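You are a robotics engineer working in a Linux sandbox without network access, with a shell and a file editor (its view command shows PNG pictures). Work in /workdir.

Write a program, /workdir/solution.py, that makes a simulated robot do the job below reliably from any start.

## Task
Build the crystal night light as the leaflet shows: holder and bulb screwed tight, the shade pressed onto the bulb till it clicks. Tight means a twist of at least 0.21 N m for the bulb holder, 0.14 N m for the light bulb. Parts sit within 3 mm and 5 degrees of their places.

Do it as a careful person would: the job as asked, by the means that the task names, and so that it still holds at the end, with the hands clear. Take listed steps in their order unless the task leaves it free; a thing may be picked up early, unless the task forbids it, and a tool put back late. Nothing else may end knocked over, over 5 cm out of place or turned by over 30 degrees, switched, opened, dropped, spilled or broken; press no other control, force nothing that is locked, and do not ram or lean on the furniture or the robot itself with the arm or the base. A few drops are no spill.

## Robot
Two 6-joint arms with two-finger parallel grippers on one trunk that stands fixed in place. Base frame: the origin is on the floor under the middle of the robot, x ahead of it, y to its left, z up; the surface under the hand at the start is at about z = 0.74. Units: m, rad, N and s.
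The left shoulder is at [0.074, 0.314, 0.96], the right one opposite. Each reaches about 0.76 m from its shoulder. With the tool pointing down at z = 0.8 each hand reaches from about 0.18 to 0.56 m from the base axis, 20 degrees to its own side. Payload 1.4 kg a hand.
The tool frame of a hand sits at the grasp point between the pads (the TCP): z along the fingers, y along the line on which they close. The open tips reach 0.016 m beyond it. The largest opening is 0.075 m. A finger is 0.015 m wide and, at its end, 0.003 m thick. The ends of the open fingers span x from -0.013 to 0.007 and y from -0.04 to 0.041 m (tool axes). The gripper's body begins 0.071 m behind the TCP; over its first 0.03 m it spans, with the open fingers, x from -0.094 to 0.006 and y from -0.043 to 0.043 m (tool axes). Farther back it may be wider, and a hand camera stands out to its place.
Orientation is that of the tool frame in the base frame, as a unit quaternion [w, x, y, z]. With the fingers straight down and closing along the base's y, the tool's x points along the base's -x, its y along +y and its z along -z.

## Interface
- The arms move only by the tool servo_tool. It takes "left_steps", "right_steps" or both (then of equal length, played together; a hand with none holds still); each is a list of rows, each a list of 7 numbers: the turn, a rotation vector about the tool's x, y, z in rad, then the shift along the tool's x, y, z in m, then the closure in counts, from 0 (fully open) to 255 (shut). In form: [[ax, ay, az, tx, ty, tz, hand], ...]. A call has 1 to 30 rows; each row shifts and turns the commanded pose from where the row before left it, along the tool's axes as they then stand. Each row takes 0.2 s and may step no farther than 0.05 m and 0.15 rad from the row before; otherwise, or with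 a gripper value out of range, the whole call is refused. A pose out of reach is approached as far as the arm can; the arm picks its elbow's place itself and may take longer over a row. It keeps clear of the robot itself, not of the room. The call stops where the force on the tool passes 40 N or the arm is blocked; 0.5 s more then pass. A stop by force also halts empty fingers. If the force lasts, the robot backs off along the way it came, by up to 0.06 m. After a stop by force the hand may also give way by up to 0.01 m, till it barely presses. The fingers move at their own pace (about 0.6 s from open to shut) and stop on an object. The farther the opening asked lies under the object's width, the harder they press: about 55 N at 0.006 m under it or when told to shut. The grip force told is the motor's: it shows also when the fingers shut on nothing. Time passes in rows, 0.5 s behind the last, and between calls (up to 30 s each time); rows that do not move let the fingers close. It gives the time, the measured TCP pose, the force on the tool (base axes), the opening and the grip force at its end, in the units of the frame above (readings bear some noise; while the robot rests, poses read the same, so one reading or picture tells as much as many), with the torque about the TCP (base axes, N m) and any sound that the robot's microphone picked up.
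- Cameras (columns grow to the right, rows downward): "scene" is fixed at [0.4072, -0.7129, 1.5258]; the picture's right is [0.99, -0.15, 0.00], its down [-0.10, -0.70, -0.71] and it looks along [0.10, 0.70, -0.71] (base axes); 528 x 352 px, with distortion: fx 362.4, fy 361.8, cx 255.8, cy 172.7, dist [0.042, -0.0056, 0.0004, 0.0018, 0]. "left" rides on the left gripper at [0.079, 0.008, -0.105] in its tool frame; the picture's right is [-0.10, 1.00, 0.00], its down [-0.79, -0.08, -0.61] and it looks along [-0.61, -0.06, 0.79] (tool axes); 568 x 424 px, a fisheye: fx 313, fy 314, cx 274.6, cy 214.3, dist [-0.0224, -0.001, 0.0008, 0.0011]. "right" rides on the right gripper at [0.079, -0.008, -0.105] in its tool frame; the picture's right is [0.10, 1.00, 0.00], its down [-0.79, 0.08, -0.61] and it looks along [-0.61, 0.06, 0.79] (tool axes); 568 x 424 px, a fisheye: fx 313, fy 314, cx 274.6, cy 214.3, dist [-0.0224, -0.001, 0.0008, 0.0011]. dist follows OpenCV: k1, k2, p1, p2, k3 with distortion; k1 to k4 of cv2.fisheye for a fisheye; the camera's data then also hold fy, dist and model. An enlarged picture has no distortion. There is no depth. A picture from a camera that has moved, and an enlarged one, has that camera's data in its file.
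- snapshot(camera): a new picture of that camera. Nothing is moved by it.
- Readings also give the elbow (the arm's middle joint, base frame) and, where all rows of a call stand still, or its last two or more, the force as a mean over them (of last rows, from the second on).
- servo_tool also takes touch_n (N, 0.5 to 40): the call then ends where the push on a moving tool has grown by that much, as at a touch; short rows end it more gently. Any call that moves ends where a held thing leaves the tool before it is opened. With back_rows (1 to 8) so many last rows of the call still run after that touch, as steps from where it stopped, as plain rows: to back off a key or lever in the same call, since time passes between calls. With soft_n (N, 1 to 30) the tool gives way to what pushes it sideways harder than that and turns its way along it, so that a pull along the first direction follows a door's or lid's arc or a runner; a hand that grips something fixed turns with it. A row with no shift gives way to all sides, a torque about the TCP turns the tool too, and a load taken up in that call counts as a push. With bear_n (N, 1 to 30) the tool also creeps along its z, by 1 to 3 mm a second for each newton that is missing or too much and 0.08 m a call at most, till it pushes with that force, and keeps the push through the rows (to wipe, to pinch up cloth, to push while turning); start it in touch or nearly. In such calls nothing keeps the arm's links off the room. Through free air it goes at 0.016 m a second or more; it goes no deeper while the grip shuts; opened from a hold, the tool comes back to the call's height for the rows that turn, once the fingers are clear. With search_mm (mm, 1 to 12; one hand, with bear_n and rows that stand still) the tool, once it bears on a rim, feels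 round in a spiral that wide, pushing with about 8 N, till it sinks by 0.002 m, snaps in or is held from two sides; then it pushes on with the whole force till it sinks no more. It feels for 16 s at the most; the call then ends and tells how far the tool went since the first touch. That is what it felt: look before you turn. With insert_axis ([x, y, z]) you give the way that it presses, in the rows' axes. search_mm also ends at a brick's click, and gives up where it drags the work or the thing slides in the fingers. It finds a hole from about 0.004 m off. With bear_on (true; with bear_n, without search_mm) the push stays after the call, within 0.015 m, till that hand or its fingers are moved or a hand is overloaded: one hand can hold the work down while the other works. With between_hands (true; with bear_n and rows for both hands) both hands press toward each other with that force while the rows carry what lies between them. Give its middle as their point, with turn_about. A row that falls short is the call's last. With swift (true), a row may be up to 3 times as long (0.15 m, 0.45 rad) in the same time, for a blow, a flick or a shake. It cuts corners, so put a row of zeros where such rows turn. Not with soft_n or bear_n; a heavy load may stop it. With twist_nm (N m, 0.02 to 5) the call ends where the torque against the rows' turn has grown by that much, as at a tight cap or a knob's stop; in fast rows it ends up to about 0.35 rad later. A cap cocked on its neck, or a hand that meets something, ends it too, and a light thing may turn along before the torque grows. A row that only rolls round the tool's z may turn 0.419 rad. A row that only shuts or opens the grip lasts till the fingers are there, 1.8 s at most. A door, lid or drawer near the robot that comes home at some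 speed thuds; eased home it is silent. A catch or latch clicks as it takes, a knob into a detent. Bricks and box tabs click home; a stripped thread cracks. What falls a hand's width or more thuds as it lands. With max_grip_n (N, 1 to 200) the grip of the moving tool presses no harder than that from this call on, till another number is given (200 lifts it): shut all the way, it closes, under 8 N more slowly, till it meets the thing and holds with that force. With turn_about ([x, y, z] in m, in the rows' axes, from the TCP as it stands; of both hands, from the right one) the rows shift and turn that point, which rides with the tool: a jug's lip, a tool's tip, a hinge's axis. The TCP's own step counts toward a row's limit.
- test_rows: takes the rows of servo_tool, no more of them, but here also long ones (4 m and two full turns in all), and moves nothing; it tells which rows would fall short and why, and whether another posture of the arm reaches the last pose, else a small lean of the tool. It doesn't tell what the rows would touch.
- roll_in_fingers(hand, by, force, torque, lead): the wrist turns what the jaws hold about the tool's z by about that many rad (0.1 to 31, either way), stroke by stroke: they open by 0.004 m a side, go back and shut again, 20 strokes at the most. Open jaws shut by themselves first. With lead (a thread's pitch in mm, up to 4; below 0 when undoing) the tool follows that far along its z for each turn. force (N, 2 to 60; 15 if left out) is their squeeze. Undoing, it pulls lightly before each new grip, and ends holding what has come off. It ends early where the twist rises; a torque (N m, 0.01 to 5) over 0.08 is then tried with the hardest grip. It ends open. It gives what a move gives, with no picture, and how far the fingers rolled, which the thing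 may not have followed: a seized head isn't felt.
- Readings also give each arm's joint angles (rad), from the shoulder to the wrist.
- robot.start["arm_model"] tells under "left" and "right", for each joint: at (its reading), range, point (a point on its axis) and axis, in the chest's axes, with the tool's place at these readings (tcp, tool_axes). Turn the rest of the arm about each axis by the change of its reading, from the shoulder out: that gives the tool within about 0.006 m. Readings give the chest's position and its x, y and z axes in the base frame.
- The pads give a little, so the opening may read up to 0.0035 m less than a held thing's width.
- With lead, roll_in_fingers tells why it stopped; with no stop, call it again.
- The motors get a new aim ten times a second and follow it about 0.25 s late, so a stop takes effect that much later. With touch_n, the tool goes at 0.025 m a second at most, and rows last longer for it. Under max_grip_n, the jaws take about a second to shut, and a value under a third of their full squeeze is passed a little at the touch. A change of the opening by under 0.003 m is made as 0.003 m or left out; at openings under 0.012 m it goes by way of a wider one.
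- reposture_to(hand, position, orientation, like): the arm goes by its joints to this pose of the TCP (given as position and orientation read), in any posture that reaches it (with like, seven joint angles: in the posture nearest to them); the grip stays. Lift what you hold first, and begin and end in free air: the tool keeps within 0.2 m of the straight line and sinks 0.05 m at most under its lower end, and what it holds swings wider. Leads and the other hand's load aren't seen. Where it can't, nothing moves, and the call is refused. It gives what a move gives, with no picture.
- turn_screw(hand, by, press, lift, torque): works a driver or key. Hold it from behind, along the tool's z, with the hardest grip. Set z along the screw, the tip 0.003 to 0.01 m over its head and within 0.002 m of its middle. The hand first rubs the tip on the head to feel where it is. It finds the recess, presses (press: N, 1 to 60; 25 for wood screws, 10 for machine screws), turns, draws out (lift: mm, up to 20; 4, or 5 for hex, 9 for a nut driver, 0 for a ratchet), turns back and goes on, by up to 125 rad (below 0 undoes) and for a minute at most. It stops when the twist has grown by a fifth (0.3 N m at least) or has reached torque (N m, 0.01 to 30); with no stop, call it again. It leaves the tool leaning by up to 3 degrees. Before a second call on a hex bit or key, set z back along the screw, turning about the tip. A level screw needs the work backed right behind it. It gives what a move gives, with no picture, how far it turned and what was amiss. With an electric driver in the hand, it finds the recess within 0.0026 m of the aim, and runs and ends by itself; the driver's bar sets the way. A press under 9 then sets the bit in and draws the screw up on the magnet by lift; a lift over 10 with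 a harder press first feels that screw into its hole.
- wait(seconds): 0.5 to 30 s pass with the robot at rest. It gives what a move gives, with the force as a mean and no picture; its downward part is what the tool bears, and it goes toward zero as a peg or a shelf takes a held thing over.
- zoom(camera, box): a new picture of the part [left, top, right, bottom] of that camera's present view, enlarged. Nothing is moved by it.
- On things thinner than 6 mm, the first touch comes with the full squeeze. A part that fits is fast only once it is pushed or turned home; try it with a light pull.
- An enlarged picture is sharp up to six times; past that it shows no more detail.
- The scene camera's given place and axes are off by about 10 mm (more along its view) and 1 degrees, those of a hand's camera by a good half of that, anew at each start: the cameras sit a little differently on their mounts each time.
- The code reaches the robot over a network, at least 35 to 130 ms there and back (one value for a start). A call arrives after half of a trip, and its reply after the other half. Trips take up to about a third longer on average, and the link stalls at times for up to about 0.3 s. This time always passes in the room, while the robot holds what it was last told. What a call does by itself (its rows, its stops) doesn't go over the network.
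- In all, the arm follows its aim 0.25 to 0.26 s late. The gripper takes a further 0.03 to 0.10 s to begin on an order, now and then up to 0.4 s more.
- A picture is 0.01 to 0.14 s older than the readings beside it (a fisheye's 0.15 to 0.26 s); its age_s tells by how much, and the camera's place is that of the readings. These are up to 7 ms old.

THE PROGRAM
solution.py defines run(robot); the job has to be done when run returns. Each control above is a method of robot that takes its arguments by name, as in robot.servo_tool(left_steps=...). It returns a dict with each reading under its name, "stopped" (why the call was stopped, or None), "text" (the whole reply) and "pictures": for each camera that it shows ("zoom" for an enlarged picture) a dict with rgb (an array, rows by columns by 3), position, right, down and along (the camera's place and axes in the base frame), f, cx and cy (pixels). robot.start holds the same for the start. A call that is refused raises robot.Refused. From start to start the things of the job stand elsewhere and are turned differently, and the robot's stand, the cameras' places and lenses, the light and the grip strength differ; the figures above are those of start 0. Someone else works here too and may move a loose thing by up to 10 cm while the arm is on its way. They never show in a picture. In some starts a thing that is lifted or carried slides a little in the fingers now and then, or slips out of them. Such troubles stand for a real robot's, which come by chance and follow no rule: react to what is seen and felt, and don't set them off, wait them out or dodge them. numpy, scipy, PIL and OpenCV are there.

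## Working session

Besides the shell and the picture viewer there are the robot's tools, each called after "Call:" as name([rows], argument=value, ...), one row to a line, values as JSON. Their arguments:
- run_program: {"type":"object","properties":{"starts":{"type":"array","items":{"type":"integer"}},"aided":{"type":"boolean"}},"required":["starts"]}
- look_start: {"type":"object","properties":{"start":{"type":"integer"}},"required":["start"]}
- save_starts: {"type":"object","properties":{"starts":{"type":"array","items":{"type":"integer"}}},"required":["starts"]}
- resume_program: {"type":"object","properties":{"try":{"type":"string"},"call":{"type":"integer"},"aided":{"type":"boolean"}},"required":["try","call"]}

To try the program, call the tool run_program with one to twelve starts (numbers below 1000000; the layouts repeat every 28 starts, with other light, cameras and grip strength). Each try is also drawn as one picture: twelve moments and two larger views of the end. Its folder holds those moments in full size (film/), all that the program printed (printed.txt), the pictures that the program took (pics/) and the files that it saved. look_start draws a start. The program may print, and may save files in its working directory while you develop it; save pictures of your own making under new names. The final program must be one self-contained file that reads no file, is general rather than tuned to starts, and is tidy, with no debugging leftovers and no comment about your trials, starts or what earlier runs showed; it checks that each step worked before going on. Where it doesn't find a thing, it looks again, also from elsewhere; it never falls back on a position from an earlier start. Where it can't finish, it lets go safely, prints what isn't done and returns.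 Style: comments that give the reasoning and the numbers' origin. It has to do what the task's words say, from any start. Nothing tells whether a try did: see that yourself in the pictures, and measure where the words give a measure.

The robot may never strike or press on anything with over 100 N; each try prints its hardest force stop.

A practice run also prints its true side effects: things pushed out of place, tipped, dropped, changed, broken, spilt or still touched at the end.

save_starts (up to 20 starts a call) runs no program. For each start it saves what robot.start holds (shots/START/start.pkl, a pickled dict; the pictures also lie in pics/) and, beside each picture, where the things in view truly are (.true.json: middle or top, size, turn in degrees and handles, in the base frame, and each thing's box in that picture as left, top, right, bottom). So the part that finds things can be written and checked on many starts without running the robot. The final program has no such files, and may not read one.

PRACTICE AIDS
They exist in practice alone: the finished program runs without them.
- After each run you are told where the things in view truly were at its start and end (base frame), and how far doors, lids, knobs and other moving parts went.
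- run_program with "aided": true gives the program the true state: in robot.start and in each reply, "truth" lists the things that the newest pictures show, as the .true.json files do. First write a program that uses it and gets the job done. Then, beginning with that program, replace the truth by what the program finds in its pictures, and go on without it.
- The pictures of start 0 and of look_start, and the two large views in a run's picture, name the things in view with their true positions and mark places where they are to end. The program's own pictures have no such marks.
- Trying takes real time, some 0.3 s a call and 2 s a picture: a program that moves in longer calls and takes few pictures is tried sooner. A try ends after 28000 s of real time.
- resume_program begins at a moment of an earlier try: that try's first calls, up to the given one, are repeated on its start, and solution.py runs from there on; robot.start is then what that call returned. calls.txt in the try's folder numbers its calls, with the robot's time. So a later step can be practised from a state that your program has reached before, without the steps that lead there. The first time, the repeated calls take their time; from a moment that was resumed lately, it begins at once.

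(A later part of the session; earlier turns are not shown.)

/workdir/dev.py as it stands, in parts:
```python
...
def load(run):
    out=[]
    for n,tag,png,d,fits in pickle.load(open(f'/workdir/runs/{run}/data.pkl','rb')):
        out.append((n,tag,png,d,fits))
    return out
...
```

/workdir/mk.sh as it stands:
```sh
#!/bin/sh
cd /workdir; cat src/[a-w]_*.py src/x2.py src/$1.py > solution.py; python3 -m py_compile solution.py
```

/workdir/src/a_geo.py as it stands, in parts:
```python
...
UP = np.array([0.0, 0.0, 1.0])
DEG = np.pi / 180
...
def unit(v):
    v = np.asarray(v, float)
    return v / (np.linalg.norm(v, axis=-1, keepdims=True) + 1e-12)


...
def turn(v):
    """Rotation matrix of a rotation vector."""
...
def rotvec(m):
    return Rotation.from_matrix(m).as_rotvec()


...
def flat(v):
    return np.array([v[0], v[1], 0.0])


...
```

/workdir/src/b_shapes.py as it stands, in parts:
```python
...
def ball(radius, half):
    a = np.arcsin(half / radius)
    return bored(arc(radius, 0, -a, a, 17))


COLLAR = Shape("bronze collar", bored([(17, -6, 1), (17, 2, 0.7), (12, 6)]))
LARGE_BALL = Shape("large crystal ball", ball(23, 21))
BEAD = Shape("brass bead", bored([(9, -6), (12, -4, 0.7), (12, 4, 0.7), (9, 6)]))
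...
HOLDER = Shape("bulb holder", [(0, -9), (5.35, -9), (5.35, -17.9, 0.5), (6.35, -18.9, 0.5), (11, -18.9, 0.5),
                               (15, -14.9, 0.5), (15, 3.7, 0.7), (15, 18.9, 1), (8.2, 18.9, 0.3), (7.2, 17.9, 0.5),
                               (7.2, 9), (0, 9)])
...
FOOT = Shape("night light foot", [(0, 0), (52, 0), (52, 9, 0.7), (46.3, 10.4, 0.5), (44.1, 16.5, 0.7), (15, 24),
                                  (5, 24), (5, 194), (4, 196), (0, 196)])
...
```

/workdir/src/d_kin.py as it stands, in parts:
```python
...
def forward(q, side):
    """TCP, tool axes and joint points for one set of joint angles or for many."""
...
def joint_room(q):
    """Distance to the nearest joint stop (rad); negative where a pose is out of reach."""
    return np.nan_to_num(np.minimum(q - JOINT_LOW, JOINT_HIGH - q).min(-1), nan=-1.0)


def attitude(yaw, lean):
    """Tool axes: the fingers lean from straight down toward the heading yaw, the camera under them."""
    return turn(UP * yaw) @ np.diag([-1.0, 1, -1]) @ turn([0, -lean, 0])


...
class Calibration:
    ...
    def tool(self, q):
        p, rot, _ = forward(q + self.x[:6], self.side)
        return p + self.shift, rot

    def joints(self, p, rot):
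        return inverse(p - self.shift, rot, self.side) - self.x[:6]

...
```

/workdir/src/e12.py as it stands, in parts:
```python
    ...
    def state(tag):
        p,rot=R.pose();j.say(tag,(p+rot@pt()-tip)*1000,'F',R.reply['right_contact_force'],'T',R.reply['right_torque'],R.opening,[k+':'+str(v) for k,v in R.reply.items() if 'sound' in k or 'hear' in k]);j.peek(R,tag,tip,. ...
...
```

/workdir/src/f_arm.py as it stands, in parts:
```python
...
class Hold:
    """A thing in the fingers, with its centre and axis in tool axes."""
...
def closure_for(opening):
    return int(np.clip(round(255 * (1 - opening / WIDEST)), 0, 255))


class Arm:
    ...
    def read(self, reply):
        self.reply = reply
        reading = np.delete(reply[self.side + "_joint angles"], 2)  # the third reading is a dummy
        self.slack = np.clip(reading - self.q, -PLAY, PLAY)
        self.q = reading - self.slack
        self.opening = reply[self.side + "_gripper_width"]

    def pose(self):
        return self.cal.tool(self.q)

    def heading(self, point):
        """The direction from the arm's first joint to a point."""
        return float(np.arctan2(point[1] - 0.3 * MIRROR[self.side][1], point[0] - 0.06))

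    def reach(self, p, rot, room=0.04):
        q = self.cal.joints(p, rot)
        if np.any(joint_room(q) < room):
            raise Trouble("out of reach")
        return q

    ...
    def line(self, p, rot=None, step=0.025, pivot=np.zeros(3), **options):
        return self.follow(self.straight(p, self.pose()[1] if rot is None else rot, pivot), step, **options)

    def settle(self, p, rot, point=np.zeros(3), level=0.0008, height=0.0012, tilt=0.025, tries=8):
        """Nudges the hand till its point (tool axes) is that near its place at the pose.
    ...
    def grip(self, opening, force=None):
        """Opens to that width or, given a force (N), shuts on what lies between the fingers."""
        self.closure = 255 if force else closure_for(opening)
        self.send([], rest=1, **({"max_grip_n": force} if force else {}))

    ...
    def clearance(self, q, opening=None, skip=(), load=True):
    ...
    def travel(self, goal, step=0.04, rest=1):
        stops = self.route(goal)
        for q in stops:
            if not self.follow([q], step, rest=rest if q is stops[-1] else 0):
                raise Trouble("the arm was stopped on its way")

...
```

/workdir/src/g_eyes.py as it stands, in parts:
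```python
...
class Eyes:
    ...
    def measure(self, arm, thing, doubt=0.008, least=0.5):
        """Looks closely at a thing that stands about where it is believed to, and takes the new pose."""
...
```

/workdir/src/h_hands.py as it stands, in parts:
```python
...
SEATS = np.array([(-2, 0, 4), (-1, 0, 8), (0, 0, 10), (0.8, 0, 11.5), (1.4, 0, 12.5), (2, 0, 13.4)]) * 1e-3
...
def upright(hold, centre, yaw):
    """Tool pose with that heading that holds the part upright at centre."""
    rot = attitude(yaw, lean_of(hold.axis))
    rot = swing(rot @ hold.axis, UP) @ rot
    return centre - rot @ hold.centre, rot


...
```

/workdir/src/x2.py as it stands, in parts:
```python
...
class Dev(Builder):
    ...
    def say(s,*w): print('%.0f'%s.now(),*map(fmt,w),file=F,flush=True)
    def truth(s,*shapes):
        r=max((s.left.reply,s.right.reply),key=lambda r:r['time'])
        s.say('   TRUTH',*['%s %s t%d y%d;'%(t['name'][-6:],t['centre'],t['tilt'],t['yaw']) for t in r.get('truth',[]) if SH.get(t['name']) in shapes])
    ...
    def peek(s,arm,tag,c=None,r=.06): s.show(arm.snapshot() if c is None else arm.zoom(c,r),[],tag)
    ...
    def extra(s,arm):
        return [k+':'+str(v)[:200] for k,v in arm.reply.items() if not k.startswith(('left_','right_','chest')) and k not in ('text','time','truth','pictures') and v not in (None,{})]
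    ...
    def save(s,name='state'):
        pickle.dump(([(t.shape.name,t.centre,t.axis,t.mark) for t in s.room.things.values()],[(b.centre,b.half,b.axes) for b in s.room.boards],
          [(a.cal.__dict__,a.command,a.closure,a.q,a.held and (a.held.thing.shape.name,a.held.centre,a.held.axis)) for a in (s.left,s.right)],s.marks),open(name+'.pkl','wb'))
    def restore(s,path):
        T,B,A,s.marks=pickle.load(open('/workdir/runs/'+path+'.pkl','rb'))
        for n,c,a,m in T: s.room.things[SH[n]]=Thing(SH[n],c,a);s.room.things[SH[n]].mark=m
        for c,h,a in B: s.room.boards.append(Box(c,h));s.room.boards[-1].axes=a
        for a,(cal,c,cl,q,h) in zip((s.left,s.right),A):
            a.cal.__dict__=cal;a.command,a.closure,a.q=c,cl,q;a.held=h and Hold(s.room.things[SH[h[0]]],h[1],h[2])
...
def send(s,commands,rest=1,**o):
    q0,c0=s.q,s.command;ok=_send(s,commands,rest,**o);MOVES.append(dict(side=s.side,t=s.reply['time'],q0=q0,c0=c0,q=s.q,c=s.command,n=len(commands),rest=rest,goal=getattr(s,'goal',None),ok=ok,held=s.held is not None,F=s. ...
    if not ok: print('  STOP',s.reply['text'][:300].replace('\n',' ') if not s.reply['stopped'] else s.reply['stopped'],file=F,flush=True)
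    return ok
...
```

```bash
cd /workdir && cat > src/e14.py <<'E'
def experiment(j):
    j.restore('023_start19/state');R=j.right;shape=HOLDER;t=j.room.things[shape]
    y0=R.heading(t.centre);h=Hold(t,np.array([0,0,.008]),attitude(0,35*DEG).T@UP)
    hi,lo=y0+30*DEG,y0-30*DEG
    R.line(*upright(h,t.centre,hi),.04,h.centre,rest=2)
    for tw,press in ((.15,0),(.2,0),(.25,0),(.3,0),(.25,.008),(.3,.008),(.35,.015),(.4,.015),(.5,.02),(.6,.02),(.8,.02)):
        j.measure(R,t,.008);c=t.centre;R.settle(*upright(h,c,hi),h.centre,.001,.002,.025,5);R.grip(0,40)
        if press: R.line(*upright(h,c-press*UP,hi),.005,rest=3)
        p,rot=R.pose();j.say('pressed',(p+rot@h.centre-c)*1000,'F',R.reply['right_contact_force'],'T',R.reply['right_torque'],R.reply['right_grasp_force'])
        c0=R.cal.tool(R.command);pv=c0[0]+c0[1]@h.centre
        cm=[R.cal.joints(pv+turn(-a*UP)@(c0[0]-pv),turn(-a*UP)@c0[1]) for a in np.arange(1,27)*.04]
        ok=R.send(cm,twist_nm=tw);p,rot=R.pose()
        j.say('twist',tw,press,ok,(p+rot@h.centre-c)*1000,'turned',np.arctan2(-rot[1,0],-rot[0,0])/DEG-hi/DEG,'F',R.reply['right_contact_force'],'T',R.reply['right_torque'],[x for x in j.extra(R) if 'allow' not in x and not x.startswith('stopped')]);j.truth(shape,FOOT)
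        R.grip(.05);R.line(*upright(h,c,hi),.04,h.centre,rest=2);j.truth(shape,FOOT)
    j.save()
E
./mk.sh e14
```

```text
(no output)
```

Call:
resume_program(try="023_start19", call=403, aided=true)

```text
start 19: the program ran to its end; ended at 593 s after 10 calls; force stops 0; side effects: none; picture: runs/024_start19/film.png
truly, at the start (base frame, m): night light foot middle [0.42, 0.024, 0.838], turned 45.0 degrees; bronze collar middle [0.533, 0.413, 0.751], turned -98.0 degrees; large crystal ball middle [0.284, 0.37, 0.769], turned 177.0 degrees; brass bead middle [0.428, 0.474, 0.746], turned -15.0 degrees; small crystal ball middle [0.501, 0.273, 0.764], turned 1.0 degrees; drip dish middle [0.385, 0.339, 0.759], turned -121.0 degrees; candle sleeve middle [0.413, 0.226, 0.767], turned 69.0 degrees; bulb holder middle [0.449, -0.145, 0.763], turned -100.0 degrees; light bulb middle [0.289, -0.176, 0.764], turned -59.0 degrees; small lampshade middle [0.434, -0.317, 0.795], turned -70.0 degrees; crystal ball board middle [0.405, 0.309, 0.749], turned -83.0 degrees; lampshade board middle [0.389, -0.208, 0.751], turned -96.0 degrees; folded blue t-shirt middle [0.415, -0.66, 0.771], turned -89.0 degrees; folded blue t-shirt middle [0.425, -0.655, 0.75], turned -91.0 degrees
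truly, at the end (base frame, m): night light foot middle [0.406, 0.027, 0.838], turned -14.0 degrees; bronze collar middle [0.406, 0.026, 0.77], turned 157.0 degrees; large crystal ball middle [0.407, 0.027, 0.797], turned 1.0 degrees; brass bead middle [0.406, 0.026, 0.824], turned -143.0 degrees; small crystal ball middle [0.407, 0.026, 0.846], turned -96.0 degrees; drip dish middle [0.407, 0.027, 0.874], turned 155.0 degrees; candle sleeve middle [0.406, 0.026, 0.904], turned -31.0 degrees; bulb holder middle [0.406, 0.027, 0.942], turned -132.0 degrees; light bulb middle [0.289, -0.176, 0.764], turned -59.0 degrees; small lampshade middle [0.434, -0.317, 0.795], turned -70.0 degrees; lampshade board middle [0.389, -0.208, 0.751], turned -96.0 degrees; crystal ball board middle [0.405, 0.309, 0.749], turned -83.0 degrees; night light leaflet middle [0.767, 0.047, 0.873], turned -76.0 degrees
```

```bash
cd /workdir && cat runs/024_start19/log.txt | cut -c1-320
```

```text
577 #0 holder 0.73/1.00 measure [-0.45 -1.22 -0.32] 0.4438
580 pressed [-0.38 -0.18 -2.02] F [1.7, 1.0, 0.2] T [0.04, 0.03, 0.01] 35.6
589 twist 0.15 0 True [-12.99   1.45  -1.76] turned -58.29 F [-1.4, -1.1, 0.2] T [-0.05, 0.25, 0.08] []
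589    TRUTH t foot [0.406, 0.027, 0.838] t0 y-13; holder [0.406, 0.027, 0.942] t0 y-132;
593    TRUTH t foot [0.406, 0.027, 0.838] t0 y-14; holder [0.406, 0.027, 0.942] t0 y-132;
593 #1 holder 0.37/1.00 measure [-10.57   0.82   0.25] 2.381
Traceback (most recent call last):
  File "solution.py", line 1255, in run
    try: experiment(j)
         ~~~~~~~~~~^^^
  File "solution.py", line 1264, in experiment
    j.measure(R,t,.008);c=t.centre;R.settle(*upright(h,c,hi),h.centre,.001,.002,.025,5);R.grip(0,40)
    ~~~~~~~~~^^^^^^^^^^
  File "solution.py", line 937, in measure
    raise Lost(shape)
<run_path>.Lost: the bulb holder is not where it was
```

```bash
cd /workdir && python3 - <<'E'
s=open('src/e14.py').read()
s=s.replace("((.15,0),(.2,0),(.25,0),(.3,0),(.25,.008),(.3,.008),(.35,.015),(.4,.015),(.5,.02),(.6,.02),(.8,.02))","((.15,.01),(.2,.02),(.25,.03),(.3,.03),(.35,.04),(.4,.04),(.5,.04))").replace("j.measure(R,t,.008)","j.measure(R,t,.015,.3)").replace("np.arange(1,27)","np.arange(1,16)")
s=s.replace("R.grip(.05);","R.line(*R.pose(),rest=1);R.send([R.q]);R.grip(.05);")
open('src/e14.py','w').write(s)
E
./mk.sh e14
```

```text
(no output)
```

Call:
resume_program(try="023_start19", call=403, aided=true)

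```text
start 19: the program ran to its end; ended at 704 s after 87 calls; force stops 0; side effects: none; picture: runs/025_start19/film.png
truly, at the start (base frame, m): night light foot middle [0.42, 0.024, 0.838], turned 45.0 degrees; bronze collar middle [0.533, 0.413, 0.751], turned -98.0 degrees; large crystal ball middle [0.284, 0.37, 0.769], turned 177.0 degrees; brass bead middle [0.428, 0.474, 0.746], turned -15.0 degrees; small crystal ball middle [0.501, 0.273, 0.764], turned 1.0 degrees; drip dish middle [0.385, 0.339, 0.759], turned -121.0 degrees; candle sleeve middle [0.413, 0.226, 0.767], turned 69.0 degrees; bulb holder middle [0.449, -0.145, 0.763], turned -100.0 degrees; light bulb middle [0.289, -0.176, 0.764], turned -59.0 degrees; small lampshade middle [0.434, -0.317, 0.795], turned -70.0 degrees; crystal ball board middle [0.405, 0.309, 0.749], turned -83.0 degrees; lampshade board middle [0.389, -0.208, 0.751], turned -96.0 degrees; folded blue t-shirt middle [0.415, -0.66, 0.771], turned -89.0 degrees; folded blue t-shirt middle [0.425, -0.655, 0.75], turned -91.0 degrees
truly, at the end (base frame, m): night light foot middle [0.434, 0.123, 0.838], turned -137.0 degrees; bronze collar middle [0.434, 0.123, 0.77], turned 33.0 degrees; large crystal ball middle [0.434, 0.122, 0.797], turned -123.0 degrees; brass bead middle [0.434, 0.123, 0.824], turned 92.0 degrees; small crystal ball middle [0.434, 0.122, 0.846], turned 139.0 degrees; drip dish middle [0.434, 0.123, 0.874], turned 30.0 degrees; candle sleeve middle [0.434, 0.123, 0.904], turned -157.0 degrees; bulb holder middle [0.434, 0.123, 0.942], turned 94.0 degrees; light bulb middle [0.289, -0.176, 0.764], turned -59.0 degrees; small lampshade middle [0.434, -0.317, 0.795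], turned -70.0 degrees; crystal ball board middle [0.405, 0.309, 0.749], turned -83.0 degrees; night light leaflet middle [0.767, 0.047, 0.873], turned -76.0 degrees; lampshade board middle [0.389, -0.208, 0.751], turned -96.0 degrees
```

```bash
cd /workdir && cat runs/025_start19/log.txt | cut -c1-320
```

```text
577 #0 holder 0.72/1.00 measure [-0.73 -0.96 -0.59] 0.4671
584 pressed [-1.13  0.87  0.09] F [-1.3, -1.7, 10.5] T [-0.2, -0.06, -0.09] 34.7
  STOP stopped in row 4 (right hand): the torque grew by the amount asked; the commanded pose is now the measured one
585 twist 0.15 0.01 False [-1.41  1.6  -0.36] turned -0.8628 F [-1.5, -1.3, 1.5] T [0.1, -0.2, -0.09] []
585    TRUTH t foot [0.418, 0.027, 0.838] t0 y37; holder [0.418, 0.027, 0.942] t0 y-76;
589    TRUTH t foot [0.418, 0.027, 0.838] t0 y38; holder [0.418, 0.027, 0.942] t0 y-75;
589 #1 holder 0.71/1.00 measure [-0.59  2.05  0.4 ] 0.2239
599 pressed [ 0.4  -1.18 -2.18] F [0.0, -1.8, 10.8] T [-0.13, 0.05, -0.01] 34.8
604 twist 0.2 0.02 True [12.78 11.99 -2.19] turned -32.54 F [1.7, 3.6, 4.4] T [-0.3, 0.05, 0.07] []
604    TRUTH t foot [0.43, 0.043, 0.838] t1 y9; holder [0.43, 0.042, 0.942] t1 y-108;
609    TRUTH t foot [0.43, 0.044, 0.838] t0 y9; holder [0.43, 0.044, 0.942] t0 y-108;
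609 #2 holder 0.68/1.00 measure [11.74 16.84 -0.15] 0.334
620 pressed [ 0.99  0.82 -1.17] F [-2.0, -3.9, 15.3] T [-0.06, 0.3, 0.12] 35.3
623 twist 0.25 0.03 True [ 7.52 19.78 -1.51] turned -31.15 F [-1.2, 0.5, 7.8] T [-0.27, -0.12, 0.2] []
623    TRUTH t foot [0.434, 0.066, 0.838] t0 y-20; holder [0.434, 0.066, 0.942] t0 y-140;
628    TRUTH t foot [0.434, 0.067, 0.838] t0 y-21; holder [0.434, 0.066, 0.942] t0 y-140;
628 #3 holder 0.69/1.00 measure [ 4.08 22.43  0.5 ] 0.1344
635 pressed [-0.24  0.21 -1.85] F [1.7, -0.6, 9.4] T [0.01, 0.64, 0.05] 35.8
640 twist 0.3 0.03 True [-1.51  9.74 -2.4 ] turned -29.68 F [-0.5, -0.8, 3.3] T [-0.04, 0.25, 0.27] []
640    TRUTH t foot [0.431, 0.077, 0.838] t0 y-44; holder [0.431, 0.077, 0.942] t0 y-170;
645    TRUTH t foot [0.431, 0.077, 0.838] t0 y-44; holder [0.431, 0.077, 0.942] t0 y-171;
645 #4 holder 0.68/1.00 measure [-3.29 11.27  0.44] 0.1271
656 pressed [-1.04 -1.14 -2.74] F [0.5, -3.2, 10.9] T [0.01, 0.47, 0.15] 36.5
660 twist 0.35 0.04 True [ 1.59 11.63 -2.94] turned -31.47 F [0.4, 1.6, 2.2] T [-0.25, 0.08, 0.06] []
660    TRUTH t foot [0.432, 0.093, 0.838] t0 y-75; holder [0.432, 0.093, 0.942] t0 y157;
664    TRUTH t foot [0.432, 0.093, 0.838] t0 y-75; holder [0.432, 0.093, 0.942] t0 y157;
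664 #5 holder 0.69/1.00 measure [ 1.37 15.6   0.28] 0.1609
674 pressed [-2.95  0.2  -3.55] F [1.1, -2.6, 10.1] T [-0.01, 0.35, -0.05] 35.8
679 twist 0.4 0.04 True [-0.65 11.55 -3.02] turned -30.13 F [0.5, 0.9, 2.6] T [-0.23, 0.09, 0.13] []
679    TRUTH t foot [0.432, 0.108, 0.838] t0 y-104; holder [0.432, 0.107, 0.942] t0 y127;
684    TRUTH t foot [0.432, 0.108, 0.838] t0 y-105; holder [0.432, 0.108, 0.942] t0 y127;
684 #6 holder 0.69/1.00 measure [ 0.49 14.93  0.32] 0.04481
695 pressed [-2.55  0.23 -2.8 ] F [1.6, -3.0, 9.9] T [-0.04, 0.22, 0.09] 35.8
699 twist 0.5 0.04 True [-0.17 12.2  -2.58] turned -31.44 F [0.3, 0.0, 2.8] T [-0.22, 0.09, 0.11] []
699    TRUTH t foot [0.434, 0.122, 0.838] t0 y-137; holder [0.434, 0.122, 0.942] t0 y94;
704    TRUTH t foot [0.434, 0.123, 0.838] t0 y-137; holder [0.434, 0.123, 0.942] t0 y94;
```

```bash
cd /workdir
cat > src/e15.py <<'E'
def experiment(j):
    j.restore('023_start19/state');R=j.right;L=j.left;shape=HOLDER;t=j.room.things[shape];ball=j.room.things[LARGE_BALL]
    y0=R.heading(t.centre);h=Hold(t,np.array([0,0,.008]),attitude(0,35*DEG).T@UP)
    hi,lo=y0+30*DEG,y0-30*DEG
    R.line(*upright(h,t.centre,hi),.04,h.centre,rest=2)
    opts=[]
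    for lean in range(50,76,2):
        for dy in range(-70,71,10):
            for k,seat in enumerate(SEATS):
                hb=Hold(ball,seat,attitude(0,lean*DEG).T@UP);p,rot=upright(hb,ball.centre,L.heading(ball.centre)+dy*DEG);q=L.cal.joints(p,rot)
                if joint_room(q)>.1: opts.append((L.clearance(q,.06,[LARGE_BALL,BEAD,COLLAR]),lean,dy,k,p,rot,hb))
    opts.sort(key=lambda o:-o[0]);j.say([(round(o[0]*1000,1),)+o[1:4] for o in opts[:12]])
    _,lean,dy,k,p,rot,hb=max(opts,key=lambda o:o[0]-.001*o[3]);j.say(lean,dy,k)
    back=-unit(flat(rot[:,2]));L.closure=closure_for(.066);L.travel(L.reach(p+.07*back+.01*UP,rot),rest=2)
    for d in (.03,.0):
        j.measure(L,ball,.01,.3);L.line(ball.centre-rot@hb.centre+d*back,rot,.012)
    j.measure(L,ball,.005,.3);L.settle(ball.centre-rot@hb.centre,rot,hb.centre,.001,.0015);L.grip(0,25);j.truth(shape,FOOT,LARGE_BALL);j.peek(L,'ball');j.save('held')
    last=0;p0,rot0=L.pose()
    for tw,press in ((.2,0),(.25,0),(.2,.04),(.25,.04),(.25,.07),(.3,.07),(.4,.07),(.5,.07)):
        if press!=last:
            L.line(p0-press*UP,rot0,.01,rest=3) if not last else L.send([L.cal.joints(L.cal.tool(L.command)[0]-(press-last)*UP,L.cal.tool(L.command)[1])],rest=3)
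            last=press;j.say('left',press,(L.pose()[0]-p0)*1000,L.reply['left_contact_force'])
        j.measure(R,t,.015,.3);c=t.centre;R.settle(*upright(h,c,hi),h.centre,.001,.002,.025,5);R.grip(0,30)
        c0=R.cal.tool(R.command);pv=c0[0]+c0[1]@h.centre
        cm=[R.cal.joints(pv+turn(-a*UP)@(c0[0]-pv),turn(-a*UP)@c0[1]) for a in np.arange(1,16)*.04]
        ok=R.send(cm,twist_nm=tw);p,rot=R.pose()
        j.say('twist',tw,press,ok,(p+rot@h.centre-c)*1000,'turned',np.arctan2(-rot[1,0],-rot[0,0])/DEG-hi/DEG,'F',R.reply['right_contact_force'],'T',R.reply['right_torque'],[x for x in j.extra(R) if 'allow' not in x and not x.startswith('stopped')]);j.truth(shape,FOOT,LARGE_BALL)
        R.grip(.05);R.line(*upright(h,c,hi),.04,h.centre,rest=2)
    j.truth(shape,FOOT,LARGE_BALL);j.save()
E
./mk.sh e15
```

```text
(no output)
```

Call:
resume_program(try="023_start19", call=403, aided=true)

```text
start 19: the program ran to its end; ended at 670 s after 77 calls; force stops 2, the hardest at 48 N; side effects: lamp ball big is still touched; picture: runs/026_start19/film.png
truly, at the start (base frame, m): night light foot middle [0.42, 0.024, 0.838], turned 45.0 degrees; bronze collar middle [0.533, 0.413, 0.751], turned -98.0 degrees; large crystal ball middle [0.284, 0.37, 0.769], turned 177.0 degrees; brass bead middle [0.428, 0.474, 0.746], turned -15.0 degrees; small crystal ball middle [0.501, 0.273, 0.764], turned 1.0 degrees; drip dish middle [0.385, 0.339, 0.759], turned -121.0 degrees; candle sleeve middle [0.413, 0.226, 0.767], turned 69.0 degrees; bulb holder middle [0.449, -0.145, 0.763], turned -100.0 degrees; light bulb middle [0.289, -0.176, 0.764], turned -59.0 degrees; small lampshade middle [0.434, -0.317, 0.795], turned -70.0 degrees; crystal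 ball board middle [0.405, 0.309, 0.749], turned -83.0 degrees; lampshade board middle [0.389, -0.208, 0.751], turned -96.0 degrees; folded blue t-shirt middle [0.415, -0.66, 0.771], turned -89.0 degrees; folded blue t-shirt middle [0.425, -0.655, 0.75], turned -91.0 degrees
truly, at the end (base frame, m): night light foot middle [0.426, 0.019, 0.838], turned 37.0 degrees; bronze collar middle [0.426, 0.018, 0.77], turned -151.0 degrees; large crystal ball middle [0.425, 0.019, 0.797], turned 54.0 degrees; brass bead middle [0.426, 0.018, 0.824], turned -91.0 degrees; small crystal ball middle [0.426, 0.019, 0.846], turned -44.0 degrees; drip dish middle [0.426, 0.019, 0.874], turned -153.0 degrees; candle sleeve middle [0.426, 0.018, 0.904], turned 20.0 degrees; bulb holder middle [0.426, 0.019, 0.942], turned -113.0 degrees; light bulb middle [0.289, -0.176, 0.764], turned -59.0 degrees; small lampshade middle [0.434, -0.317, 0.795], turned -70.0 degrees; lampshade board middle [0.389, -0.208, 0.751], turned -96.0 degrees; crystal ball board middle [0.405, 0.309, 0.749], turned -83.0 degrees; night light leaflet middle [0.767, 0.047, 0.873], turned -76.0 degrees
```

```bash
cd /workdir && cat runs/026_start19/log.txt | cut -c1-320
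```

```text
577 [(np.float64(4.3), 68, 20, 5), (np.float64(4.2), 68, 10, 5), (np.float64(4.2), 68, 30, 5), (np.float64(4.1), 68, 0, 5), (np.float64(4.1), 68, 40, 5), (np.float64(4.0), 68, 20, 4), (np.float64(3.9), 68, -10, 5), (np.float64(3.9), 68, 50, 5), (np.float64(3.8), 68, 10, 4), (np.float64(3.8), 68, 30, 4), (np.float64(3.8
577 68 20 3
582 #0 l ball 0.85/0.94 measure [-1.29  3.06  1.94] 1.655
584 #1 l ball 0.75/0.92 measure [-1.95 -1.53 -1.96] 2.088
586 #2 l ball 0.90/0.76 measure [-0.47  0.7  -1.46] 2.889
591    TRUTH t foot [0.418, 0.026, 0.838] t0 y38; l ball [0.418, 0.027, 0.797] t0 y54; holder [0.418, 0.026, 0.942] t0 y-75;
591 #3 ball
591 #4 holder 0.72/1.00 measure [-0.92 -1.09 -0.48] 0.4697
  STOP stopped in row 7 (right hand): the torque grew by the amount asked; the commanded pose is now the measured one
598 twist 0.2 0 False [-0.23 -0.71 -0.45] turned -12.72 F [1.5, 0.2, -0.5] T [0.1, 0.13, 0.0] []
598    TRUTH t foot [0.418, 0.026, 0.838] t0 y38; l ball [0.418, 0.026, 0.797] t0 y54; holder [0.418, 0.026, 0.942] t0 y-87;
600 #5 holder 0.71/1.00 measure [-0.2   0.72  0.02] 0.2764
  STOP stopped in row 4 (right hand): the torque grew by the amount asked; the commanded pose is now the measured one
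606 twist 0.25 0 False [ 1.09 -0.31  1.39] turned -2.223 F [-0.9, -0.3, -0.6] T [0.06, -0.23, -0.2] []
606    TRUTH t foot [0.418, 0.026, 0.838] t0 y38; l ball [0.418, 0.027, 0.797] t0 y54; holder [0.418, 0.026, 0.942] t0 y-90;
  STOP stopped in row 7 (left hand): the force on the tool passed its limit at 47 N (the readings are from after the stop); the commanded pose is now the measured one
611 left 0.04 [ 8.17 -4.32 -2.13] [-2.3, 1.8, 4.6]
611 #6 holder 0.71/0.99 measure [ 9.19 -5.95  0.12] 0.167
  STOP stopped in row 3 (right hand): the torque grew by the amount asked; the commanded pose is now the measured one
618 twist 0.2 0.04 False [-0.14 -0.43 -0.62] turned -2.967 F [-2.2, -0.3, 0.8] T [0.07, -0.2, -0.2] ['stops so far:1, the hardest at 47 N']
618    TRUTH t foot [0.427, 0.021, 0.838] t0 y39; l ball [0.426, 0.022, 0.797] t0 y55; holder [0.427, 0.021, 0.942] t0 y-90;
620 #7 holder 0.71/1.00 measure [ 0.61 -0.19 -0.1 ] 0.1737
  STOP stopped in row 4 (right hand): the torque grew by the amount asked; the commanded pose is now the measured one
626 twist 0.25 0.04 False [-0.11 -1.23 -1.85] turned -3.423 F [-1.8, -0.2, -0.5] T [0.03, -0.2, -0.21] ['stops so far:1, the hardest at 47 N']
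626    TRUTH t foot [0.427, 0.021, 0.838] t0 y39; l ball [0.426, 0.022, 0.797] t0 y55; holder [0.427, 0.021, 0.942] t0 y-94;
  STOP stopped in row 3 (left hand): the force on the tool passed its limit at 48 N (the readings are from after the stop); the commanded pose is now the measured one
630 left 0.07 [ 8.32 -6.34 -1.01] [0.5, 0.9, 6.5]
630 #8 holder 0.71/1.00 measure [-1.35 -4.66  0.65] 0.5387
  STOP stopped in row 4 (right hand): the torque grew by the amount asked; the commanded pose is now the measured one
638 twist 0.25 0.07 False [-1.42 -0.7  -1.11] turned -0.9312 F [-0.4, -1.1, 0.8] T [0.05, -0.26, -0.05] ['stops so far:2, the hardest at 48 N']
638    TRUTH t foot [0.426, 0.019, 0.838] t0 y38; l ball [0.425, 0.019, 0.797] t0 y54; holder [0.426, 0.019, 0.942] t0 y-96;
641 #9 holder 0.71/1.00 measure [-0.76  2.45 -0.74] 0.3874
  STOP stopped in row 3 (right hand): the torque grew by the amount asked; the commanded pose is now the measured one
649 twist 0.3 0.07 False [ 0.38 -1.05 -1.35] turned -1.686 F [0.6, 0.1, 0.7] T [-0.02, 0.22, -0.1] ['stops so far:2, the hardest at 48 N']
649    TRUTH t foot [0.425, 0.018, 0.838] t0 y37; l ball [0.425, 0.019, 0.797] t0 y54; holder [0.425, 0.018, 0.942] t0 y-98;
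652 #10 holder 0.73/1.00 measure [0.12 0.7  0.11] 0.2478
  STOP stopped in row 8 (right hand): the torque grew by the amount asked; the commanded pose is now the measured one
658 twist 0.4 0.07 False [ 1.34  1.22 -1.08] turned -11.34 F [-1.4, -0.7, 2.0] T [-0.03, -0.16, 0.01] ['stops so far:2, the hardest at 48 N']
658    TRUTH t foot [0.426, 0.019, 0.838] t0 y37; l ball [0.425, 0.019, 0.797] t0 y54; holder [0.426, 0.019, 0.942] t0 y-106;
661 #11 holder 0.71/1.00 measure [-0.06  0.2  -0.14] 0.03663
  STOP stopped in row 12 (right hand): the torque grew by the amount asked; the commanded pose is now the measured one
668 twist 0.5 0.07 False [ 2.88  2.07 -1.15] turned -19.75 F [-1.6, -1.0, 2.2] T [0.0, -0.08, -0.05] ['stops so far:2, the hardest at 48 N']
668    TRUTH t foot [0.426, 0.019, 0.838] t0 y37; l ball [0.425, 0.019, 0.797] t0 y54; holder [0.426, 0.019, 0.942] t0 y-113;
670    TRUTH t foot [0.426, 0.019, 0.838] t0 y37; l ball [0.425, 0.019, 0.797] t0 y54; holder [0.426, 0.019, 0.942] t0 y-113;
```

```bash
cd /workdir
for d in runs/0{08,10,15,19,2}*; do echo $d $(stat -c '%y' $d/solution.py $d/film.png 2>/dev/null| cut -c12-19) $(tail -1 $d/calls.txt); done
```

```text
runs/008_start19 00:59:36 00:00:00 132 131.7 s servo_tool
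runs/008_start5 00:59:36 00:00:00 132 133.7 s servo_tool
runs/010_start14 01:26:31 00:00:00 146 223.3 s servo_tool
runs/010_start5 01:26:32 00:00:00 140 193.8 s servo_tool
runs/015_start5 01:46:20 00:00:00 271 291.8 s servo_tool
runs/019_start19 02:05:42 00:00:00 271 304.5 s servo_tool
runs/020_start19 02:13:15 00:00:00 340 406.6 s servo_tool
runs/021_start19 02:31:41 00:00:00 306 337.0 s servo_tool
runs/022_start19 02:33:21 00:00:00 307 338.7 s servo_tool
runs/023_start19 02:34:53 00:00:00 403 575.1 s servo_tool
runs/024_start19 02:44:49 00:00:00 413 592.9 s zoom
runs/025_start19 02:55:06 00:00:00 490 703.7 s servo_tool
runs/026_start19 03:01:58 00:00:00 480 670.1 s servo_tool
```

```bash
cd /workdir && for d in runs/0{08,10,15,19,2}*; do echo $d $(stat -c '%y' $d/solution.py $d/log.txt $d/data.pkl $d/calls.txt $d 2>/dev/null| cut -c12-19) $(tail -1 $d/calls.txt); done
```

```text
runs/008_start19 00:59:36 01:01:51 00:00:00 01:10:02 132 131.7 s servo_tool
runs/008_start5 00:59:36 01:01:47 00:00:00 01:09:48 132 133.7 s servo_tool
runs/010_start14 01:26:31 01:29:21 01:29:23 00:00:00 01:31:33 146 223.3 s servo_tool
runs/010_start5 01:26:32 01:29:04 01:29:06 00:00:00 01:31:25 140 193.8 s servo_tool
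runs/015_start5 01:46:20 01:52:13 01:52:13 00:00:00 01:52:22 271 291.8 s servo_tool
runs/019_start19 02:05:42 02:12:16 02:12:19 00:00:00 02:12:34 271 304.5 s servo_tool
runs/020_start19 02:13:15 02:21:32 02:21:43 00:00:00 02:22:24 340 406.6 s servo_tool
runs/021_start19 02:31:41 02:32:23 02:32:23 00:00:00 02:32:39 306 337.0 s servo_tool
runs/022_start19 02:33:21 02:33:27 02:33:27 00:00:00 02:33:43 307 338.7 s servo_tool
runs/023_start19 02:34:53 02:43:33 02:43:33 00:00:00 02:43:44 403 575.1 s servo_tool
runs/024_start19 02:44:49 02:54:23 02:54:23 00:00:00 02:54:37 413 592.9 s zoom
runs/025_start19 02:55:06 03:00:35 03:00:35 00:00:00 03:00:50 490 703.7 s servo_tool
runs/026_start19 03:01:58 03:08:16 03:08:16 00:00:00 03:09:16 480 670.1 s servo_tool
```

```bash
cd /workdir && cat > t16.py <<'E'
from dev import *
def jac(q,side):
    p,rot,_=forward(q,side);J=np.zeros((6,6))
    for i in range(6):
        d=np.zeros(6);d[i]=1e-5;p1,r1,_=forward(q+d,side);J[:3,i]=(p1-p)/1e-5;J[3:,i]=rotvec(r1@rot.T)/1e-5
    return J
X=[];Y=[]
for run in ('025_start19','023_start19','026_start19','019_start19'):
    for m in pickle.load(open(f'runs/{run}/moves.pkl','rb')):
        if not m['ok']: continue
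        J=jac(m['q'],m['side']);tau=-J.T@np.r_[m['F'],m['T']];X.append(m['c']-m['q']);Y.append(tau)
        if run[:3]=='025' and m['rest']==3: print((m['c']-m['q'])*1000,tau,m['F'])
X=np.array(X);Y=np.array(Y)
for i in range(6):
    k=np.polyfit(X[:,i],Y[:,i],1);print(i,k,np.std(Y[:,i]-np.polyval(k,X[:,i])),np.abs(X[:,i]).max())
E
python3 t16.py
```

```text
[ -6.98  30.91  40.16 -48.04   0.38  -0.34] [ 0.3   4.67  2.76  0.14  0.03 -0.07] [-1.3, -1.7, 10.5]
[ -2.55  31.07  53.75 -66.97   0.57  31.49] [ 0.66  4.78  3.06  0.36  0.02 -0.01] [0.0, -1.8, 10.8]
[  9.82  61.79  54.76 -62.09  23.38  23.34] [ 0.69  6.95  3.78 -0.06  0.36 -0.09] [-2.0, -3.9, 15.3]
[  7.64  20.88  36.71 -47.02  21.63 -14.69] [ 0.77  4.18  2.81  0.44  0.38 -0.22] [1.7, -0.6, 9.4]
[  6.98  42.35  28.89 -51.78  13.51  15.87] [ 1.23  5.05  2.88  0.13  0.19 -0.06] [0.5, -3.2, 10.9]
[  2.05  33.39  41.45 -63.03  -6.47 -18.62] [ 1.44  4.87  2.87  0.32 -0.   -0.15] [1.1, -2.6, 10.1]
[  4.82  38.28  28.44 -50.47  -0.57  23.11] [ 1.66  4.96  2.92  0.41 -0.14  0.07] [1.6, -3.0, 9.9]Traceback (most recent call last):
  File "/workdir/t16.py", line 11, in <module>
    J=jac(m['q'],m['side']);tau=-J.T@np.r_[m['F'],m['T']];X.append(m['c']-m['q']);Y.append(tau)
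                                           ~^^^^^
KeyError: 'F'
```

```bash
cd /workdir && cat > t16.py <<'E'
from dev import *
def jac(q,side):
    p,rot,_=forward(q,side);J=np.zeros((6,6))
    for i in range(6):
        d=np.zeros(6);d[i]=1e-5;p1,r1,_=forward(q+d,side);J[:3,i]=(p1-p)/1e-5;J[3:,i]=rotvec(r1@rot.T)/1e-5
    return J
X=[];Y=[]
for run in ('025_start19','026_start19'):
    for m in pickle.load(open(f'runs/{run}/moves.pkl','rb')):
        J=jac(m['q'],m['side']);tau=-J.T@np.r_[m['F'],m['T']]
        if m['ok']: X.append(m['c']-m['q']);Y.append(tau)
        if m['rest']==3:
            f=lambda k:forward(m[k],m['side'])
            print(m['side'],m['n'],m['q'],(m['c']-m['q'])*1000,tau,m['F'],(f('c')[0]-f('q')[0])*1000,(f('q')[0]-f('q0')[0])*1000,rotvec(f('c')[1]@f('q')[1].T)/DEG)
X=np.array(X);Y=np.array(Y)
for i in range(6):
    k=np.polyfit(X[:,i],Y[:,i],1);print(i,k,np.std(Y[:,i]-np.polyval(k,X[:,i])),np.abs(X[:,i]).max())
E
python3 t16.py; grep -n "pressed" -B3 -A3 runs/025_start19/solution.py | cut -c1-200 | head -20
```

```text
right 8 [ 0.64  0.55  1.31  0.85  1.24 -0.55] [ -6.98  30.91  40.16 -48.04   0.38  -0.34] [ 0.3   4.67  2.76  0.14  0.03 -0.07] [-1.3, -1.7, 10.5] [  2.25  -2.55 -23.68] [-1.08  1.74 -1.3 ] [-0.8   1.04 -0.39]
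right 6 [ 0.64  0.54  1.33  0.83  1.24 -0.55] [ -2.55  31.07  53.75 -66.97   0.57  31.49] [ 0.66  4.78  3.06  0.36  0.02 -0.01] [0.0, -1.8, 10.8] [  0.06  -0.18 -26.75] [ 0.69  0.33 -2.27] [-0.41  1.7  -1.71]
right 9 [ 0.65  0.61  1.22  0.84  1.25 -0.53] [  9.82  61.79  54.76 -62.09  23.38  23.34] [ 0.69  6.95  3.78 -0.06  0.36 -0.09] [-2.0, -3.9, 15.3] [ -3.22  -0.13 -43.34] [ 0.16  0.57 -1.68] [-2.69  2.38 -1.16]
right 6 [ 0.69  0.68  1.11  0.87  1.26 -0.48] [  7.64  20.88  36.71 -47.02  21.63 -14.69] [ 0.77  4.18  2.81  0.44  0.38 -0.22] [1.7, -0.6, 9.4] [  1.68   1.16 -19.39] [-0.73 -0.6  -2.96] [-1.36 -0.66  0.59]
right 8 [ 0.71  0.68  1.12  0.84  1.28 -0.47] [  6.98  42.35  28.89 -51.78  13.51  15.87] [ 1.23  5.05  2.88  0.13  0.19 -0.06] [0.5, -3.2, 10.9] [  1.13   3.61 -27.03] [-0.57  1.05 -3.51] [-1.1   0.86 -0.73]
right 8 [ 0.73  0.75  1.01  0.89  1.29 -0.44] [  2.05  33.39  41.45 -63.03  -6.47 -18.62] [ 1.44  4.87  2.87  0.32 -0.   -0.15] [1.1, -2.6, 10.1] [  2.18   3.92 -25.74] [-2.91  1.2  -4.27] [-0.37  0.18  1.2 ]
right 9 [ 0.75  0.8   0.92  0.92  1.29 -0.44] [  4.82  38.28  28.44 -50.47  -0.57  23.11] [ 1.66  4.96  2.92  0.41 -0.14  0.07] [1.6, -3.0, 9.9] [  0.11   5.06 -25.43] [-3.56  0.79 -4.16] [-0.42  1.38 -0.83]
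left 5 [ 0.76  0.71  2.42 -1.14  1.97  0.21] [0. 0. 0. 0. 0. 0.] [ 0.04  0.66 -0.71 -0.29  0.01 -0.12] [-2.3, 1.8, 4.6] [0. 0. 0.] [ 8.98 -5.05 -2.47] [0. 0. 0.]
left 1 [ 0.76  0.72  2.42 -1.15  1.96  0.19] [0. 0. 0. 0. 0. 0.] [ 0.19  1.15 -0.03 -0.38  0.28  0.01] [0.5, 0.9, 6.5] [0. 0. 0.] [ 0.18 -2.05  1.07] [0. 0. 0.]
0 [21.7  -0.04] 0.40023937884671096 0.016741990655756656
1 [17.41 -0.02] 1.3429448602280072 0.0617874317437882
2 [44.5   0.12] 0.6444504831004821 0.05630431126646618
3 [-4.83 -0.27] 0.5711499754275394 0.06697486304436695
4 [0.88 0.02] 0.11564490677034331 0.056947637486630454
5 [ 2.69 -0.07] 0.07685473876111709 0.05607769687770041
1263-    for tw,press in ((.15,.01),(.2,.02),(.25,.03),(.3,.03),(.35,.04),(.4,.04),(.5,.04)):
1264-        j.measure(R,t,.015,.3);c=t.centre;R.settle(*upright(h,c,hi),h.centre,.001,.002,.025,5);R.grip(0,40)
1265-        if press: R.line(*upright(h,c-press*UP,hi),.005,rest=3)
1266:        p,rot=R.pose();j.say('pressed',(p+rot@h.centre-c)*1000,'F',R.reply['right_contact_force'],'T',R.reply['right_torque'],R.reply['right_grasp_force'])
1267-        c0=R.cal.tool(R.command);pv=c0[0]+c0[1]@h.centre
1268-        cm=[R.cal.joints(pv+turn(-a*UP)@(c0[0]-pv),turn(-a*UP)@c0[1]) for a in np.arange(1,16)*.04]
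1269-        ok=R.send(cm,twist_nm=tw);p,rot=R.pose()
```

```bash
cd /workdir && cat > t17.py <<'E'
from dev import *
for m in pickle.load(open(f'runs/025_start19/moves.pkl','rb'))[28:48]:
    f=lambda k:forward(m[k],m['side'])[0]*1000 if m[k] is not None else None
    print('%.0f'%m['t'],m['n'],m['rest'],m['ok'],'q',f('q'),'c',f('c'),'goal',f('goal'),m['F'])
E
python3 t17.py
```

```text
620 9 3 True q [435.36  28.27 939.59] c [432.14  28.15 896.25] goal [434.42  27.51 911.68] [-2.0, -3.9, 15.3]
623 15 1 True q [441.49  47.4  936.64] c [431.14  28.51 895.4 ] goal None [-1.2, 0.5, 7.8]
624 1 1 True q [441.09  47.84 936.65] c [431.14  28.51 895.4 ] goal [441.49  47.4  936.64] [-0.5, 0.1, 8.5]
625 1 1 True q [440.62  49.01 936.85] c [441.09  47.84 936.65] goal None [-1.8, -0.8, -0.2]
626 0 1 True q [440.65  49.04 937.85] c [441.09  47.84 936.65] goal None [0.0, -0.3, 0.0]
628 5 2 True q [433.    25.53 940.74] c [434.95  25.06 934.74] goal [434.3   27.41 941.67] [-2.9, -1.8, -0.7]
630 6 1 True q [435.59  47.05 941.83] c [432.98  52.82 934.6 ] goal None [-2.8, -2.6, -1.6]
632 2 1 True q [437.99  49.5  941.73] c [438.92  52.65 934.15] goal None [-2.4, -3.8, -0.9]
633 0 1 True q [439.49  50.28 942.32] c [438.92  52.65 934.15] goal None [-1.6, -2.2, -0.1]
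635 6 3 True q [438.76  49.68 939.35] c [440.43  50.84 919.96] goal [439.05  49.51 912.21] [1.7, -0.6, 9.4]
640 15 1 True q [436.86  59.28 937.75] c [439.43  51.24 919.65] goal None [-0.5, -0.8, 3.3]
642 1 1 True q [437.25  58.87 937.77] c [439.43  51.24 919.65] goal [436.86  59.28 937.75] [-1.0, 0.0, 3.9]
642 1 1 True q [436.45  59.77 938.77] c [437.25  58.87 937.77] goal None [-2.2, -0.3, -0.3]
643 0 1 True q [436.45  59.77 938.77] c [437.25  58.87 937.77] goal None [-1.5, -1.5, 0.4]
645 4 2 True q [434.67  48.99 940.17] c [439.51  46.77 934.41] goal [438.93  49.41 942.21] [-3.9, -1.2, -0.8]
647 3 1 True q [435.73  59.46 943.15] c [433.22  65.78 936.58] goal None [-2.8, -2.2, -1.5]
648 2 1 True q [436.98  60.91 942.92] c [433.52  66.89 935.98] goal None [-3.5, -2.5, -1.1]
649 2 1 True q [436.13  62.69 944.38] c [435.43  64.47 935.37] goal None [-3.6, -2.6, -0.8]
650 2 1 True q [434.36  58.93 941.67] c [433.67  58.15 933.21] goal None [-1.0, 0.2, 0.8]
651 2 1 True q [435.29  57.99 941.46] c [439.36  63.83 935.5 ] goal None [-1.7, -2.5, -1.2]
```

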